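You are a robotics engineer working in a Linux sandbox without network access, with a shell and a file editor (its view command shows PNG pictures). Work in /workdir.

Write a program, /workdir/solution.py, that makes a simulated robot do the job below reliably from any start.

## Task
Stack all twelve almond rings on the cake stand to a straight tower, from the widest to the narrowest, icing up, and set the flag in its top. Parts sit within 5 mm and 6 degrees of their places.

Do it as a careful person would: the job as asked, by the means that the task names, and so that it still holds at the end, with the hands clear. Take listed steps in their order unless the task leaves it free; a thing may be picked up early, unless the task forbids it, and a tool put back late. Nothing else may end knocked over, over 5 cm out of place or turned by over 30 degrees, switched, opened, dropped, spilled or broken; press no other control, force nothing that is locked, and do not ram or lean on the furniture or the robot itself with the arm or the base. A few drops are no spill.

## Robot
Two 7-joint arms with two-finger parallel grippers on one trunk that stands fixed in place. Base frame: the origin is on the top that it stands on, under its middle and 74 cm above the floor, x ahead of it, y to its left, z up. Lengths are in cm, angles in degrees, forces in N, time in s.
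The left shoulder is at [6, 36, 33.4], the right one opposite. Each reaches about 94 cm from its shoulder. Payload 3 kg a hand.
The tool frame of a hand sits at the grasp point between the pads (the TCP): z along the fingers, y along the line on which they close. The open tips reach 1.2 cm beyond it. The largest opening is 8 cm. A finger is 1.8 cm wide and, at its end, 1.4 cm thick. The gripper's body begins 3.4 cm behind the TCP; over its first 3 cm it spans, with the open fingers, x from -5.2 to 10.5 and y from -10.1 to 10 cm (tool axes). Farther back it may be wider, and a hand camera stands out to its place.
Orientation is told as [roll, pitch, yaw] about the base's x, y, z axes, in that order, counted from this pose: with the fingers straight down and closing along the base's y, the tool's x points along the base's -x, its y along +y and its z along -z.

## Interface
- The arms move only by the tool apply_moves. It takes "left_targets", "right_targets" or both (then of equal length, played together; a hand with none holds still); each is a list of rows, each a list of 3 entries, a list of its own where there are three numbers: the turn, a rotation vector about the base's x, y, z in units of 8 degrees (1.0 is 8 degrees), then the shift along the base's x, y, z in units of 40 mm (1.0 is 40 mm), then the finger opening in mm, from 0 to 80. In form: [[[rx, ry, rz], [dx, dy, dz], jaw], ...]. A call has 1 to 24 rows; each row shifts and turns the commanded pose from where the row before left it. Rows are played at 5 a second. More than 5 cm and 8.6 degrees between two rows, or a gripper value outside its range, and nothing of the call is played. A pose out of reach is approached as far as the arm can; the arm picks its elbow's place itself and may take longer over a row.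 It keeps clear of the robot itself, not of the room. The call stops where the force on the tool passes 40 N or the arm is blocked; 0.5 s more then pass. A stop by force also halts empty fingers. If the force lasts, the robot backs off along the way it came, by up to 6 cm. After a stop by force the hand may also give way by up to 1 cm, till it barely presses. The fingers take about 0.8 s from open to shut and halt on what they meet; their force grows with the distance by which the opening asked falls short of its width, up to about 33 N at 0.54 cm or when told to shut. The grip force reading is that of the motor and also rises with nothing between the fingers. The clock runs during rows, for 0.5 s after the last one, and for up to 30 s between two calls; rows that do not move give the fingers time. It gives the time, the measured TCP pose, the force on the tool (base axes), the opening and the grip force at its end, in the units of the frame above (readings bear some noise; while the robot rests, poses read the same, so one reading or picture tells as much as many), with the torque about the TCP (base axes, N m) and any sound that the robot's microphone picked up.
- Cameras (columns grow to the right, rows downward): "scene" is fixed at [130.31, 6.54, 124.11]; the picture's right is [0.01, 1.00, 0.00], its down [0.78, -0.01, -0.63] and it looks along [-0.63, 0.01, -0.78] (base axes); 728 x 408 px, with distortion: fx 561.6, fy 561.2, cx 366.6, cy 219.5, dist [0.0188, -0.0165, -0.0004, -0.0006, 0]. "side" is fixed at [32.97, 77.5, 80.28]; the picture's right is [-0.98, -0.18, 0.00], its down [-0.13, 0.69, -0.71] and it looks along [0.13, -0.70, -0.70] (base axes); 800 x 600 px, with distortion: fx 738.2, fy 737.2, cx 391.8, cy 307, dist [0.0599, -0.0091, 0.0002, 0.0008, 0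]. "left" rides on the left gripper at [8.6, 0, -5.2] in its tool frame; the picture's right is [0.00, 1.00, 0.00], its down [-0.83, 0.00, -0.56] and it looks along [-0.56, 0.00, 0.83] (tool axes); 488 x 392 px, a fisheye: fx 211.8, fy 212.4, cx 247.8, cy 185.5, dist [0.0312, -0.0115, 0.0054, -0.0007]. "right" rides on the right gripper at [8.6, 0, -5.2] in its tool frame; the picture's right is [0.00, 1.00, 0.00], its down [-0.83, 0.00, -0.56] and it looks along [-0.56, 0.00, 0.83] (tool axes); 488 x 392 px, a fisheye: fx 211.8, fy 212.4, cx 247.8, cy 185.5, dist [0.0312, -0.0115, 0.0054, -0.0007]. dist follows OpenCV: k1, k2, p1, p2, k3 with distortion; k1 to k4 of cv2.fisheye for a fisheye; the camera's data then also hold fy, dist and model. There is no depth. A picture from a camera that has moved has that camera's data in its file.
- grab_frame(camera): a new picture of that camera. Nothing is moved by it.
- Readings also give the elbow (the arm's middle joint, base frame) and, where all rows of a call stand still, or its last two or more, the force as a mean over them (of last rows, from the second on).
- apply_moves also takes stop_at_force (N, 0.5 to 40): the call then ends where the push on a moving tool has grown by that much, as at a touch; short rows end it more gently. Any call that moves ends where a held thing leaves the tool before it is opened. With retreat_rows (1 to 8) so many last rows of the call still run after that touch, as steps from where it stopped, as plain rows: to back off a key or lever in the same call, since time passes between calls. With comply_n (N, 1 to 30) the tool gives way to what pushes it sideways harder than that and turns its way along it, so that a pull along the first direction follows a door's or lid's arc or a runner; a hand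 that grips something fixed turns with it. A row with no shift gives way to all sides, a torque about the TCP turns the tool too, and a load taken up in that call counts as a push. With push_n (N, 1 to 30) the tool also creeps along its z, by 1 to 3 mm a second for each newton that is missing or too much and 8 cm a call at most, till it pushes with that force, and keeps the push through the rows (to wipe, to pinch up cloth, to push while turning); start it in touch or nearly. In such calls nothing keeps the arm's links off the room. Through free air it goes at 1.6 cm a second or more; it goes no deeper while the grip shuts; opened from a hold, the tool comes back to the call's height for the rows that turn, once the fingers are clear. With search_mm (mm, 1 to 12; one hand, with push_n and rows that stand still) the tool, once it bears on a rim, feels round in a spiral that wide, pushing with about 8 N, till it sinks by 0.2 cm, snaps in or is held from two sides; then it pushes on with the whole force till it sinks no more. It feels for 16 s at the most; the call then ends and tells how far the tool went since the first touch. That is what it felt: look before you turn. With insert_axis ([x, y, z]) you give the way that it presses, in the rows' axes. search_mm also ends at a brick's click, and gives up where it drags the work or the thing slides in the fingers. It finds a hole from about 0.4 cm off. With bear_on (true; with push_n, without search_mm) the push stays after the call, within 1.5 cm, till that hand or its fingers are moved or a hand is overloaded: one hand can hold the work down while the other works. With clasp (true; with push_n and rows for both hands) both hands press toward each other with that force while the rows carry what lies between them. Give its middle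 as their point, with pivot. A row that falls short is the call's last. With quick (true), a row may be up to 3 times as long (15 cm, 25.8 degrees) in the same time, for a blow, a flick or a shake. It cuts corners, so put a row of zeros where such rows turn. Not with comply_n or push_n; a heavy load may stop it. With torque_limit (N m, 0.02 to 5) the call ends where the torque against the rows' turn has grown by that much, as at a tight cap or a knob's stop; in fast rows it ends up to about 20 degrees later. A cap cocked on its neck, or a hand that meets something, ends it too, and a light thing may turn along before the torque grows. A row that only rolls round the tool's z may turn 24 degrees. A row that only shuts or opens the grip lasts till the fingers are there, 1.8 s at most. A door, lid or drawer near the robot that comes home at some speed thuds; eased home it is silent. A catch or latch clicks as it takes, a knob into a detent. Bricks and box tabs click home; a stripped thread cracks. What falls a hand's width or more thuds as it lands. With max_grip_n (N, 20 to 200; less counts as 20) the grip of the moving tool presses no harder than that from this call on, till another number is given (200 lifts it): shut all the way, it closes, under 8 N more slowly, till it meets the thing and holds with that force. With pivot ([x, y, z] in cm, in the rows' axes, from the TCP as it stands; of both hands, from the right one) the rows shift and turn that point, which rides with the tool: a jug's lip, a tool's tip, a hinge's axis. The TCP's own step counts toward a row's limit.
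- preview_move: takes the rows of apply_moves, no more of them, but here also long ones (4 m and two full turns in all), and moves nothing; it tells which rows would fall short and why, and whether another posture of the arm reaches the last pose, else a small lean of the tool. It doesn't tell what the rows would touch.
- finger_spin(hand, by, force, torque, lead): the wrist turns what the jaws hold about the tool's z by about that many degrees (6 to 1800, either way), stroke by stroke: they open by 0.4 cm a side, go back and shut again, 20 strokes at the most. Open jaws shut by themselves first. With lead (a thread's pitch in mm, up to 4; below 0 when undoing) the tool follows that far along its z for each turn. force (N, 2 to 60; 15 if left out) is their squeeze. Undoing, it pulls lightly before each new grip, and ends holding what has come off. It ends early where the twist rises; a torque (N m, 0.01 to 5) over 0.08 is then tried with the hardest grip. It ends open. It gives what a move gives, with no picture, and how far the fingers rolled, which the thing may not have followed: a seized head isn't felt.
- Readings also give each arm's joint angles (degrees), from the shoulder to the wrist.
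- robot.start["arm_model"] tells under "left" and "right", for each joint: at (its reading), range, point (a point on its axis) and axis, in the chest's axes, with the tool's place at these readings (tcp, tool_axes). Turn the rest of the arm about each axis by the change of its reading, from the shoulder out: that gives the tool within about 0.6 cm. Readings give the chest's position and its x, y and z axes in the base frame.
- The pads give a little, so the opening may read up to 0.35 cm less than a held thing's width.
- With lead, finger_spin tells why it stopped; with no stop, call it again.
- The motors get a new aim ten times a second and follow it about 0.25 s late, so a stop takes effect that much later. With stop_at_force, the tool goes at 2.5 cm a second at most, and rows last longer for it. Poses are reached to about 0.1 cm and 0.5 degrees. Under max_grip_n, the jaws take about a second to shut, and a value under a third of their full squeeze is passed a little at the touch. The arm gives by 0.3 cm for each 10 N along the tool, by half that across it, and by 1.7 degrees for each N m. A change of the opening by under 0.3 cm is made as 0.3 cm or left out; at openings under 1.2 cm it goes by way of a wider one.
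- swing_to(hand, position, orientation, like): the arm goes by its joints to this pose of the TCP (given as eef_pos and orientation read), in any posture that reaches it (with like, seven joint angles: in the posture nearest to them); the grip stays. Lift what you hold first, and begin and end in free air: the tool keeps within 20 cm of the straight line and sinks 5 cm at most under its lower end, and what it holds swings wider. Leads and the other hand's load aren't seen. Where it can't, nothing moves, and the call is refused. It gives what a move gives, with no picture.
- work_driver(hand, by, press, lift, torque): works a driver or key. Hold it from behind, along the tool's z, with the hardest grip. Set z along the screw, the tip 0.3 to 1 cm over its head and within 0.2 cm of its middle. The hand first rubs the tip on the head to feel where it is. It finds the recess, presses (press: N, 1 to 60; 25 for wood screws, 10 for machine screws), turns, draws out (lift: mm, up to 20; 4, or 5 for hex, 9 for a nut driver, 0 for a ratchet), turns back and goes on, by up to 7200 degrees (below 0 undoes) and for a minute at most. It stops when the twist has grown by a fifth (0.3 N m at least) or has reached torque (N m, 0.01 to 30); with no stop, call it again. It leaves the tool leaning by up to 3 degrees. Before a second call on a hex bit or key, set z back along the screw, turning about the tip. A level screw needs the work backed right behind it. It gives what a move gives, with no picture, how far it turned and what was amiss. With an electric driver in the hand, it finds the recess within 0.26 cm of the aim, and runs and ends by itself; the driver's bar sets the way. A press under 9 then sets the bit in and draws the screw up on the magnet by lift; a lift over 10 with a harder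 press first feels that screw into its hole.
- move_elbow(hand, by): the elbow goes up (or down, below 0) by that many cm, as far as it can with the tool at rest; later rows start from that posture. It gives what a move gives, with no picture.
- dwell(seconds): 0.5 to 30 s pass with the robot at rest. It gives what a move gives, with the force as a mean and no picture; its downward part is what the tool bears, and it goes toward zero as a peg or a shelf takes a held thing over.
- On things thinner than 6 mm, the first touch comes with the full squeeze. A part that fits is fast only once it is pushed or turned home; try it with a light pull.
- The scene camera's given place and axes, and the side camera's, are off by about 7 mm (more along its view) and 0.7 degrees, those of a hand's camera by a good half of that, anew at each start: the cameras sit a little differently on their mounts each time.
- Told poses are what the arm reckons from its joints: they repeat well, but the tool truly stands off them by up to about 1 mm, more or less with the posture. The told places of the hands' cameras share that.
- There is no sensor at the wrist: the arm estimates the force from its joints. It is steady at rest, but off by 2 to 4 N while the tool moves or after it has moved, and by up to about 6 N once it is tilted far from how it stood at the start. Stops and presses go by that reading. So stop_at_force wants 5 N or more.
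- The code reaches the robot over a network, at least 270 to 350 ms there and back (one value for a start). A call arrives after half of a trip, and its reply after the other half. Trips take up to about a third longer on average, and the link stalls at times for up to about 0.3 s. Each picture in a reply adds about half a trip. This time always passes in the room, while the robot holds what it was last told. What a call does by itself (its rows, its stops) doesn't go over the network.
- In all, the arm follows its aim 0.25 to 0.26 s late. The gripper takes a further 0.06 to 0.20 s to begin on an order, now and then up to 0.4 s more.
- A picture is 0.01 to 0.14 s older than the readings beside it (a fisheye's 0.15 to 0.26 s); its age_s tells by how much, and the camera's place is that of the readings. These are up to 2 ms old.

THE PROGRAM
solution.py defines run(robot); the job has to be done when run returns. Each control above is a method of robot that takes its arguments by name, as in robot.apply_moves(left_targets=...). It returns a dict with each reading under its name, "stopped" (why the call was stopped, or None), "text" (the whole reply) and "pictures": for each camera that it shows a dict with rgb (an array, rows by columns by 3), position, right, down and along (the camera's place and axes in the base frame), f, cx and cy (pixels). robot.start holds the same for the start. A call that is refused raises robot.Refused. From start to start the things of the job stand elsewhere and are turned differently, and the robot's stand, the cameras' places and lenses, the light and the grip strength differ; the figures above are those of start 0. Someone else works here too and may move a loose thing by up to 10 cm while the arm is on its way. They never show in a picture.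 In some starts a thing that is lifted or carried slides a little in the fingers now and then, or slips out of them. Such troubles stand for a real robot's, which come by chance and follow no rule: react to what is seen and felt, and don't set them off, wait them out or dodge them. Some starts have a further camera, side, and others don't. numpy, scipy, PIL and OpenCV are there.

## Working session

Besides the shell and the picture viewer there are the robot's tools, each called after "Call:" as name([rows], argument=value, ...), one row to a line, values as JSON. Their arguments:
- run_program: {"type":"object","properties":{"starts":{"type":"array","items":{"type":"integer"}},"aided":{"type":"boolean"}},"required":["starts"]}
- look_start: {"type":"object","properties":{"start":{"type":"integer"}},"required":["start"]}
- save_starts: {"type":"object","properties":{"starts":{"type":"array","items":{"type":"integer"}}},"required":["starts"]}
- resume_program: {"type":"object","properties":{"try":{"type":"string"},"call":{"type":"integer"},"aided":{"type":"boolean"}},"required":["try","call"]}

Start 0 reads:
clock: 0.0
left_eef_pos: [64.15, 20.19, 33.76]
left_orientation: [0.0, 0.0, 0.0]
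left_force: [0.0, 0.0, 0.0]
left_ft_torque: [0.0, 0.0, 0.0]
left_width: 8.0
left_finger_force: 0.0
left_joint angles: [10.3, 9.3, 5.2, 105.9, -0.9, 64.9, 15.9]
left_elbow: [18.8, 32.91, 63.3]
right_eef_pos: [61.7, -26.68, 25.36]
right_orientation: [0.0, 0.0, 0.1]
right_force: [0.0, 0.0, 0.0]
right_ft_torque: [0.0, 0.0, 0.0]
right_width: 8.0
right_finger_force: 0.0
right_joint angles: [5.0, 7.9, 4.6, 120.7, -0.8, 51.4, 10.0]
right_elbow: [18.4, -34.29, 63.61]
chest position: [0.01, 0.02, 33.4]
chest axes: [[1.0, 0.0004, 0.0], [-0.0004, 1.0, 0.0], [0.0, 0.0, 1.0]]
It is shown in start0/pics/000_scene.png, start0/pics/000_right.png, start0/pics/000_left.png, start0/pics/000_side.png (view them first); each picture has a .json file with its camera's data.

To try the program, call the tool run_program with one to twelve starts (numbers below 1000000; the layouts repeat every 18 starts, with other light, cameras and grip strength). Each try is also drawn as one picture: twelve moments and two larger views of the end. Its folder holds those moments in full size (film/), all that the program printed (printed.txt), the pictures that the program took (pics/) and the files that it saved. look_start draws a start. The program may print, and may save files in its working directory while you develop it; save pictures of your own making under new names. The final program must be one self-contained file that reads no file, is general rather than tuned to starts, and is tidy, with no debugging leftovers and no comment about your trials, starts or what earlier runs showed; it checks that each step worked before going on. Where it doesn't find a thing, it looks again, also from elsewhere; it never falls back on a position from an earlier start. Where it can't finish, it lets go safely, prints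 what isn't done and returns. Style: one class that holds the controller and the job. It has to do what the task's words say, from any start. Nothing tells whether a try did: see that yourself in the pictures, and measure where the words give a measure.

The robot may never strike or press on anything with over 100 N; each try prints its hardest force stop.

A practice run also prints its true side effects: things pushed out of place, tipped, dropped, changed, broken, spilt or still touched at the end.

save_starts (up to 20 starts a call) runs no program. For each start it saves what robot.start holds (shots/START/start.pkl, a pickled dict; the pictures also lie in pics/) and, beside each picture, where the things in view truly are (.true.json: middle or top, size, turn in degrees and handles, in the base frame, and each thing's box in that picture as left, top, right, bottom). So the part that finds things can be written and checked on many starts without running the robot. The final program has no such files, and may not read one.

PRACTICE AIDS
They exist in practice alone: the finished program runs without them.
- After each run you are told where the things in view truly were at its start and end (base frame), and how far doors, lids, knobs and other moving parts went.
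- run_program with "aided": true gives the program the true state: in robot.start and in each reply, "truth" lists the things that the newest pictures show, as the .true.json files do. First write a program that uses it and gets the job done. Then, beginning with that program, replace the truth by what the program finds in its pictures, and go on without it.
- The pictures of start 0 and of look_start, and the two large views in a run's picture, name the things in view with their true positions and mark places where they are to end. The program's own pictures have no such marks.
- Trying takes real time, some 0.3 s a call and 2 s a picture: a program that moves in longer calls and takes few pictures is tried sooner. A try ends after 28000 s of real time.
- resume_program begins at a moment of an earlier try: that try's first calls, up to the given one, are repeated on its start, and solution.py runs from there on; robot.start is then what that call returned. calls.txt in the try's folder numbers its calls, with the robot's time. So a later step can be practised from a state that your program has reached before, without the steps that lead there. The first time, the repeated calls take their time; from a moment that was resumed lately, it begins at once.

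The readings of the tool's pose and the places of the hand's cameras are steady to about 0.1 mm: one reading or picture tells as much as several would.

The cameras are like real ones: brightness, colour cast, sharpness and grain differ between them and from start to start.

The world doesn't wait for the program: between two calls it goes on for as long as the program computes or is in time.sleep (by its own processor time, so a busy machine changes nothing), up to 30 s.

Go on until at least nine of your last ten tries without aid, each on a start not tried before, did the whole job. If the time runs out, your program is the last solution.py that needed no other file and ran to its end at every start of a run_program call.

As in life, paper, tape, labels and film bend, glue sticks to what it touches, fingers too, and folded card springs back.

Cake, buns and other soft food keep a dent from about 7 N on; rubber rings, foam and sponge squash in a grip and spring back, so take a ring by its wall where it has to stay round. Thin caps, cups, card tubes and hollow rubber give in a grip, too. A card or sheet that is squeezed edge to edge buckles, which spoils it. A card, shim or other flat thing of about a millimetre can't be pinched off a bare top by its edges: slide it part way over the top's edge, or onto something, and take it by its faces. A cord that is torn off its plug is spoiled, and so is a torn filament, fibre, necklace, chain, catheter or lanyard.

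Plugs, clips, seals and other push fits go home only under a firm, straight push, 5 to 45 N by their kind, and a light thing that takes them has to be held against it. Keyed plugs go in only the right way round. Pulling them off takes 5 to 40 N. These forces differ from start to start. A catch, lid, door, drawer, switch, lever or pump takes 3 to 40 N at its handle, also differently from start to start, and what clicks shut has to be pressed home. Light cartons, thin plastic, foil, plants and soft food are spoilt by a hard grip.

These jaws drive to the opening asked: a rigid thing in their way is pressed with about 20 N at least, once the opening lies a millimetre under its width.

```bash
cd /workdir; ls -laR . | head -50; nproc; free -g; python3 -c "import numpy, scipy, cv2, PIL; print(numpy.__version__, scipy.__version__, cv2.__version__, PIL.__version__)"; python3 --version; pip list 2>/dev/null
```

```text
.:
total 16
drwxr-xr-x  4 agent agent 4096 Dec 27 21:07 .
drwxr-xr-x 22 root  root  4096 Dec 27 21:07 ..
drwxr-xr-x  2 agent agent 4096 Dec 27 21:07 pics
drwxr-xr-x  3 agent agent 4096 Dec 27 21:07 start0

./pics:
total 8
drwxr-xr-x 2 agent agent 4096 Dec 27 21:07 .
drwxr-xr-x 4 agent agent 4096 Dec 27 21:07 ..

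./start0:
total 12
drwxr-xr-x 3 agent agent 4096 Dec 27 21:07 .
drwxr-xr-x 4 agent agent 4096 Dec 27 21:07 ..
drwxr-xr-x 2 agent agent 4096 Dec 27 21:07 pics

./start0/pics:
total 1676
drwxr-xr-x 2 agent agent   4096 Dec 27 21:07 .
drwxr-xr-x 3 agent agent   4096 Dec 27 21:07 ..
-rw-r--r-- 1 agent agent    268 Jan  1  1970 000_left.json
-rw-r--r-- 1 agent agent 248414 Jan  1  1970 000_left.png
-rw-r--r-- 1 agent agent    269 Jan  1  1970 000_right.json
-rw-r--r-- 1 agent agent 284665 Jan  1  1970 000_right.png
-rw-r--r-- 1 agent agent    272 Jan  1  1970 000_scene.json
-rw-r--r-- 1 agent agent 502022 Jan  1  1970 000_scene.png
-rw-r--r-- 1 agent agent    272 Jan  1  1970 000_side.json
-rw-r--r-- 1 agent agent 647376 Jan  1  1970 000_side.png
2
               total        used        free      shared  buff/cache   available
Mem:               3           0           3           0           0           3
Swap:              0           0           0
2.3.5 1.16.1 4.12.0 12.3.0
Python 3.13.15
```

View /workdir/start0/pics/000_scene.png

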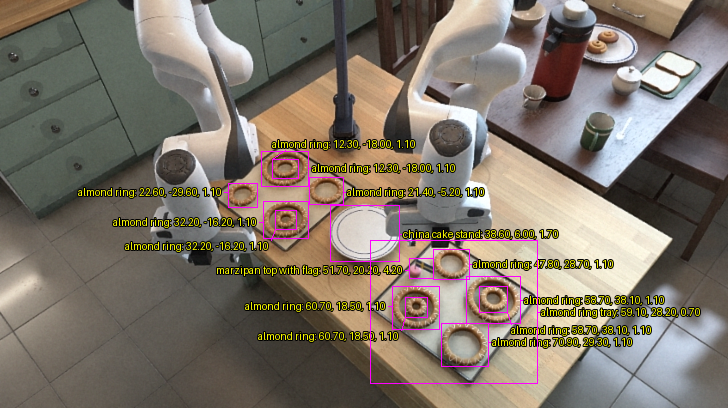

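View /workdir/start0/pics/000_side.png

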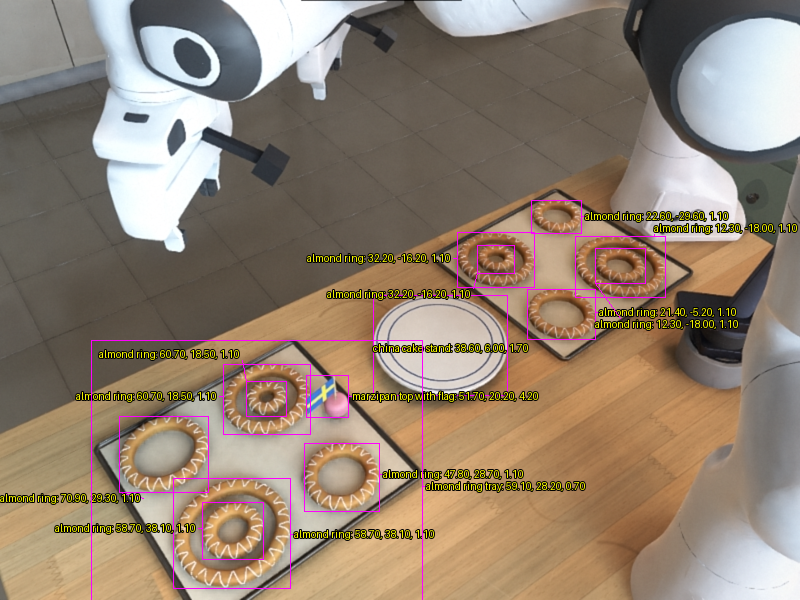

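View /workdir/start0/pics/000_left.png

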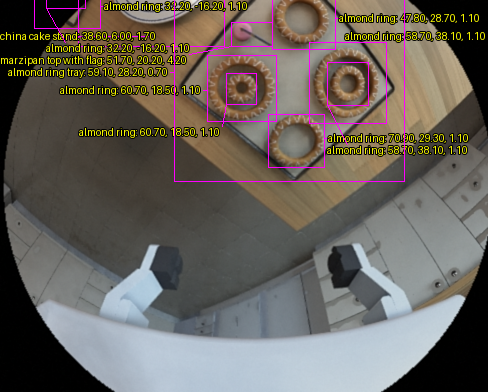

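View /workdir/start0/pics/000_right.png

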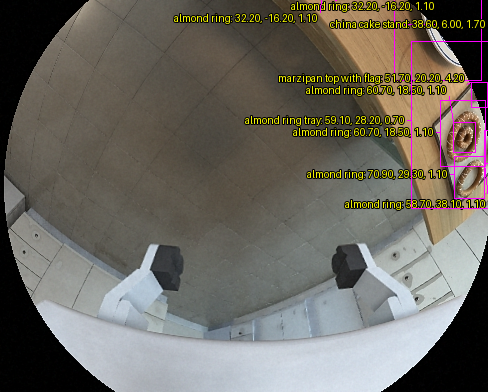

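Call:
save_starts(starts=[0,1,2,3,4,5,6,7,8,9,10,11,12,13,14,15,16,17])

```text
shots/0: start.pkl, pics/000_scene.true.json, pics/000_right.true.json, pics/000_left.true.json, pics/000_side.true.json
shots/1: start.pkl, pics/000_scene.true.json, pics/000_right.true.json, pics/000_left.true.json, pics/000_side.true.json
shots/2: start.pkl, pics/000_scene.true.json, pics/000_right.true.json, pics/000_left.true.json, pics/000_side.true.json
shots/3: start.pkl, pics/000_scene.true.json, pics/000_right.true.json, pics/000_left.true.json, pics/000_side.true.json
shots/4: start.pkl, pics/000_scene.true.json, pics/000_right.true.json, pics/000_left.true.json, pics/000_side.true.json
shots/5: start.pkl, pics/000_scene.true.json, pics/000_right.true.json, pics/000_left.true.json, pics/000_side.true.json
shots/6: start.pkl, pics/000_scene.true.json, pics/000_right.true.json, pics/000_left.true.json, pics/000_side.true.json
shots/7: start.pkl, pics/000_scene.true.json, pics/000_right.true.json, pics/000_left.true.json, pics/000_side.true.json
shots/8: start.pkl, pics/000_scene.true.json, pics/000_right.true.json, pics/000_left.true.json, pics/000_side.true.json
shots/9: start.pkl, pics/000_scene.true.json, pics/000_right.true.json, pics/000_left.true.json, pics/000_side.true.json
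shots/10: start.pkl, pics/000_scene.true.json, pics/000_right.true.json, pics/000_left.true.json, pics/000_side.true.json
shots/11: start.pkl, pics/000_scene.true.json, pics/000_right.true.json, pics/000_left.true.json, pics/000_side.true.json
shots/12: start.pkl, pics/000_scene.true.json, pics/000_right.true.json, pics/000_left.true.json, pics/000_side.true.json
shots/13: start.pkl, pics/000_scene.true.json, pics/000_right.true.json, pics/000_left.true.json, pics/000_side.true.json
shots/14: start.pkl, pics/000_scene.true.json, pics/000_right.true.json, pics/000_left.true.json, pics/000_side.true.json
shots/15: start.pkl, pics/000_scene.true.json, pics/000_right.true.json, pics/000_left.true.json, pics/000_side.true.json
shots/16: start.pkl, pics/000_scene.true.json, pics/000_right.true.json, pics/000_left.true.json, pics/000_side.true.json
shots/17: start.pkl, pics/000_scene.true.json, pics/000_right.true.json, pics/000_left.true.json, pics/000_side.true.json
```

```bash
cd /workdir; cat start0/pics/*.json; ls -R shots | head -40
```

```text
{"position": [55.43, 20.17, 38.91], "right": [-0.0009, 1.0, 0.0009], "down": [0.8269, 0.0003, 0.5624], "along": [0.5624, 0.0012, -0.8269], "f": 211.8, "cx": 247.8, "cy": 185.5, "fy": 212.4, "dist": [0.0312, -0.0115, 0.0054, -0.0007], "model": "fisheye", "age_s": 0.21}{"position": [53.09, -26.7, 30.58], "right": [-0.0023, 1.0, 0.0004], "down": [0.8265, 0.0016, 0.5629], "along": [0.5629, 0.0016, -0.8265], "f": 211.8, "cx": 247.8, "cy": 185.5, "fy": 212.4, "dist": [0.0312, -0.0115, 0.0054, -0.0007], "model": "fisheye", "age_s": 0.198}{"position": [130.31, 6.54, 124.11], "right": [0.0094, 1.0, 0.0], "down": [0.7799, -0.0073, -0.6259], "along": [-0.6258, 0.0059, -0.7799], "f": 561.6, "cx": 366.6, "cy": 219.5, "fy": 561.2, "dist": [0.0188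, -0.0165, -0.0004, -0.0006, 0], "model": "radial", "age_s": 0.049}{"position": [32.97, 77.5, 80.28], "right": [-0.9835, -0.1811, 0.0], "down": [-0.1274, 0.692, -0.7105], "along": [0.1287, -0.6988, -0.7037], "f": 738.2, "cx": 391.8, "cy": 307.0, "fy": 737.2, "dist": [0.0599, -0.0091, 0.0002, 0.0008, 0], "model": "radial", "age_s": 0.047}shots:
0
1
10
11
12
13
14
15
16
17
2
3
4
5
6
7
8
9

shots/0:
pics
start.pkl

shots/0/pics:
000_left.json
000_left.png
000_left.true.json
000_right.json
000_right.png
000_right.true.json
000_scene.json
000_scene.png
000_scene.true.json
000_side.json
000_side.png
000_side.true.json

shots/1:
pics
```

```bash
cd /workdir; cat shots/0/pics/000_scene.true.json; echo; python3 -c "
import pickle,numpy as np
d=pickle.load(open('shots/0/start.pkl','rb'))
for k,v in d.items():
    if k=='pictures':
        for c,p in v.items(): print(c,{a:(b if a!='rgb' else b.shape) for a,b in p.items()})
    else: print(k,repr(v))
"
```

```text
{"time_s": 0.0, "things": [{"name": "china cake stand", "centre": [38.6, 6.0, 1.7], "size": [19.0, 19.0, 3.4], "yaw": 133.0, "tilt": 0, "foot_top_z": [0.0, 3.4], "box": [330, 205, 399, 261]}, {"name": "almond ring", "centre": [12.3, -18.0, 1.1], "size": [14.0, 14.0, 1.3], "yaw": 49.0, "tilt": 0, "foot_top_z": [0.4, 1.7], "box": [261, 151, 308, 186]}, {"name": "almond ring", "centre": [58.7, 38.1, 1.1], "size": [13.2, 13.2, 1.3], "yaw": 86.0, "tilt": 0, "foot_top_z": [0.4, 1.7], "box": [466, 276, 520, 323]}, {"name": "almond ring", "centre": [32.2, -16.2, 1.1], "size": [12.4, 12.4, 1.3], "yaw": 123.0, "tilt": 0, "foot_top_z": [0.4, 1.7], "box": [263, 201, 308, 238]}, {"name": "almond ring", "centre": [60.7, 18.5, 1.1], "size": [11.6, 11.6, 1.3], "yaw": 160.0, "tilt": 0, "foot_top_z": [0.4, 1.7], "box": [392, 286, 439, 329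]}, {"name": "almond ring", "centre": [70.9, 29.3, 1.1], "size": [10.8, 10.8, 1.3], "yaw": -163.0, "tilt": 0, "foot_top_z": [0.4, 1.7], "box": [441, 323, 488, 366]}, {"name": "almond ring", "centre": [21.4, -5.2, 1.1], "size": [10.0, 10.0, 1.3], "yaw": -126.0, "tilt": 0, "foot_top_z": [0.4, 1.7], "box": [309, 177, 343, 204]}, {"name": "almond ring", "centre": [47.8, 28.7, 1.1], "size": [9.2, 9.2, 1.3], "yaw": -89.0, "tilt": 0, "foot_top_z": [0.4, 1.7], "box": [433, 249, 469, 279]}, {"name": "almond ring", "centre": [22.6, -29.6, 1.1], "size": [8.4, 8.4, 1.3], "yaw": -52.0, "tilt": 0, "foot_top_z": [0.4, 1.7], "box": [228, 183, 257, 207]}, {"name": "almond ring", "centre": [12.3, -18.0, 1.1], "size": [7.6, 7.6, 1.3], "yaw": -15.0, "tilt": 0, "foot_top_z": [0.4, 1.7], "box": [272, 159, 298, 178]}, {"name": "almond ring", "centre": [58.7, 38.1, 1.1], "size": [6.8, 6.8, 1.3], "yaw": 22.0, "tilt": 0, "foot_top_z": [0.4, 1.7], "box": [479, 286, 507, 312]}, {"name": "almond ring", "centre": [32.2, -16.2, 1.1], "size": [6.0, 6.0, 1.3], "yaw": 59.0, "tilt": 0, "foot_top_z": [0.4, 1.7], "box": [275, 210, 296, 229]}, {"name": "almond ring", "centre": [60.7, 18.5, 1.1], "size": [5.2, 5.2, 1.3], "yaw": 96.0, "tilt": 0, "foot_top_z": [0.4, 1.7], "box": [405, 297, 427, 317]}, {"name": "marzipan top with flag", "centre": [51.7, 20.2, 4.2], "size": [6.5, 3.2, 7.6], "yaw": 59.0, "tilt": 0, "foot_top_z": [0.4, 8.0], "box": [409, 258, 433, 278]}, {"name": "almond ring tray", "centre": [59.1, 28.2, 0.7], "size": [31.0, 30.0, 1.3], "yaw": 49.0, "tilt": 0, "foot_top_z": [0.0, 1.3], "box": [370, 240, 537, 383]}]}
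stopped None
text 'clock: 0.0\nleft_eef_pos: [64.15, 20.19, 33.76]\nleft_orientation: [0.0, 0.0, 0.0]\nleft_force: [0.0, 0.0, 0.0]\nleft_ft_torque: [0.0, 0.0, 0.0]\nleft_width: 8.0\nleft_finger_force: 0.0\nleft_joint angles: [10.3, 9.3, 5.2, 105.9, -0.9, 64.9, 15.9]\nleft_elbow: [18.8, 32.91, 63.3]\nright_eef_pos: [61.7, -26.68, 25.36]\nright_orientation: [0.0, 0.0, 0.1]\nright_force: [0.0, 0.0, 0.0]\nright_ft_torque: [0.0, 0.0, 0.0]\nright_width: 8.0\nright_finger_force: 0.0\nright_joint angles: [5.0, 7.9, 4.6, 120.7, -0.8, 51.4, 10.0]\nright_elbow: [18.4, -34.29, 63.61]\nchest position: [0.01, 0.02, 33.4]\nchest axes: [[1.0, 0.0004, 0.0], [-0.0004, 1.0, 0.0], [0.0, 0.0, 1.0]]'
clock 0.0
left_eef_pos [64.15, 20.19, 33.76]
left_orientation [0.0, 0.0, 0.0]
left_force [0.0, 0.0, 0.0]
left_ft_torque [0.0, 0.0, 0.0]
left_width 8.0
left_finger_force 0.0
left_joint angles [10.3, 9.3, 5.2, 105.9, -0.9, 64.9, 15.9]
left_elbow [18.8, 32.91, 63.3]
right_eef_pos [61.7, -26.68, 25.36]
right_orientation [0.0, 0.0, 0.1]
right_force [0.0, 0.0, 0.0]
right_ft_torque [0.0, 0.0, 0.0]
right_width 8.0
right_finger_force 0.0
right_joint angles [5.0, 7.9, 4.6, 120.7, -0.8, 51.4, 10.0]
right_elbow [18.4, -34.29, 63.61]
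chest position [0.01, 0.02, 33.4]
chest axes [[1.0, 0.0004, 0.0], [-0.0004, 1.0, 0.0], [0.0, 0.0, 1.0]]
scene {'position': array([130.31,   6.54, 124.11]), 'right': array([0.0094, 1.    , 0.    ]), 'down': array([ 0.7799, -0.0073, -0.6259]), 'along': array([-0.6258,  0.0059, -0.7799]), 'f': 561.6, 'cx': 366.6, 'cy': 219.5, 'fy': 561.2, 'dist': array([ 0.0188, -0.0165, -0.0004, -0.0006,  0.    ]), 'model': 'radial', 'age_s': 0.049, 'rgb': (408, 728, 3)}
right {'position': array([ 53.09, -26.7 ,  30.58]), 'right': array([-2.3e-03,  1.0e+00,  4.0e-04]), 'down': array([0.8265, 0.0016, 0.5629]), 'along': array([ 0.5629,  0.0016, -0.8265]), 'f': 211.8, 'cx': 247.8, 'cy': 185.5, 'fy': 212.4, 'dist': array([ 0.0312, -0.0115,  0.0054, -0.0007]), 'model': 'fisheye', 'age_s': 0.198, 'rgb': (392, 488, 3)}
left {'position': array([55.43, 20.17, 38.91]), 'right': array([-9.e-04,  1.e+00,  9.e-04]), 'down': array([8.269e-01, 3.000e-04, 5.624e-01]), 'along': array([ 0.5624,  0.0012, -0.8269]), 'f': 211.8, 'cx': 247.8, 'cy': 185.5, 'fy': 212.4, 'dist': array([ 0.0312, -0.0115,  0.0054, -0.0007]), 'model': 'fisheye', 'age_s': 0.21, 'rgb': (392, 488, 3)}
side {'position': array([32.97, 77.5 , 80.28]), 'right': array([-0.9835, -0.1811,  0.    ]), 'down': array([-0.1274,  0.692 , -0.7105]), 'along': array([ 0.1287, -0.6988, -0.7037]), 'f': 738.2, 'cx': 391.8, 'cy': 307.0, 'fy': 737.2, 'dist': array([ 0.0599, -0.0091,  0.0002,  0.0008,  0.    ]), 'model': 'radial', 'age_s': 0.047, 'rgb': (600, 800, 3)}
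arm_model {'left': {'at': [10.3, 9.27, 5.23, 105.86, -0.93, 64.93, 15.87], 'range': [[-164.0, 164.0], [-99.0, 99.0], [-164.0, 164.0], [6.0, 174.0], [-164.0, 164.0], [-33.0, 179.0], [-209.0, 119.0]], 'point': [[6.0, 36.0, 0.0], [6.0, 36.0, 0.0], [11.01, 35.09, 31.19], [18.85, 32.9, 29.87], [55.71, 22.57, 21.06], [55.71, 22.57, 21.06], [64.17, 20.17, 10.36]], 'axis': [[0.0, 0.0, -1.0], [0.1788, 0.9839, 0.0], [-0.1584, 0.0288, -0.987], [0.2666, 0.9637, -0.0147], [-0.8712, 0.2475, 0.4239], [0.2732, 0.9619, 0.0], [0.0003, 0.0, 1.0]], 'slides': [False, False, False, False, False, False, False], 'tcp': [64.16, 20.17, 0.36], 'tool_axes': [[-1.0, -0.0002, 0.0003], [-0.0002, 1.0, 0.0], [-0.0003, 0.0, -1.0]]}, 'right': {'at': [4.97, 7.9, 4.6, 120.71, -0.84, 51.4, 9.97], 'range': [[-164.0, 164.0], [-99.0, 99.0], [-164.0, 164.0], [6.0, 174.0], [-164.0, 164.0], [-33.0, 179.0], [-209.0, 119.0]], 'point': [[6.0, -36.0, 0.0], [6.0, -36.0, 0.0], [10.33, -35.62, 31.3], [18.38, -34.26, 30.17], [53.03, -28.25, 12.67], [53.03, -28.25, 12.67], [61.7, -26.71, 1.97]], 'axis': [[0.0, 0.0, 1.0], [-0.0867, 0.9962, 0.0], [0.1369, 0.0119, 0.9905], [-0.1656, 0.9861, 0.011], [0.7697, 0.1362, -0.6237], [-0.1746, 0.9846, -0.0004], [0.0004, -0.0004, -1.0]], 'slides': [False, False, False, False, False, False, False], 'tcp': [61.7, -26.72, -8.03], 'tool_axes': [[-1.0, -0.0016, -0.0004], [-0.0016, 1.0, -0.0004], [0.0004, -0.0004, -1.0]]}}
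```

```bash
cd /workdir; mkdir -p my; python3 -c "
import cv2,numpy as np
for b in range(3):
    ims=[cv2.imread(f'shots/{i}/pics/000_scene.png') for i in range(b*6,b*6+6)]
    print([i.shape for i in ims])
    ims=[cv2.resize(i,(728,408)) for i in ims]
    cv2.imwrite(f'my/scenes{b}.png',np.vstack([np.hstack(ims[j*2:j*2+2]) for j in range(3)]))
"; for i in $(seq 0 17); do ls shots/$i/pics | grep png | tr '\n' ' '; echo; done
```

```text
[(408, 728, 3), (408, 728, 3), (408, 728, 3), (408, 728, 3), (408, 728, 3), (408, 728, 3)]
[(408, 728, 3), (408, 728, 3), (408, 728, 3), (408, 728, 3), (408, 728, 3), (408, 728, 3)]
[(408, 728, 3), (408, 728, 3), (408, 728, 3), (408, 728, 3), (408, 728, 3), (408, 728, 3)]
000_left.png 000_right.png 000_scene.png 000_side.png 
000_left.png 000_right.png 000_scene.png 000_side.png 
000_left.png 000_right.png 000_scene.png 000_side.png 
000_left.png 000_right.png 000_scene.png 000_side.png 
000_left.png 000_right.png 000_scene.png 000_side.png 
000_left.png 000_right.png 000_scene.png 000_side.png 
000_left.png 000_right.png 000_scene.png 000_side.png 
000_left.png 000_right.png 000_scene.png 000_side.png 
000_left.png 000_right.png 000_scene.png 000_side.png 
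000_left.png 000_right.png 000_scene.png 000_side.png 
000_left.png 000_right.png 000_scene.png 000_side.png 
000_left.png 000_right.png 000_scene.png 000_side.png 
000_left.png 000_right.png 000_scene.png 000_side.png 
000_left.png 000_right.png 000_scene.png 000_side.png 
000_left.png 000_right.png 000_scene.png 000_side.png 
000_left.png 000_right.png 000_scene.png 000_side.png 
000_left.png 000_right.png 000_scene.png 000_side.png 
000_left.png 000_right.png 000_scene.png 000_side.png 
```

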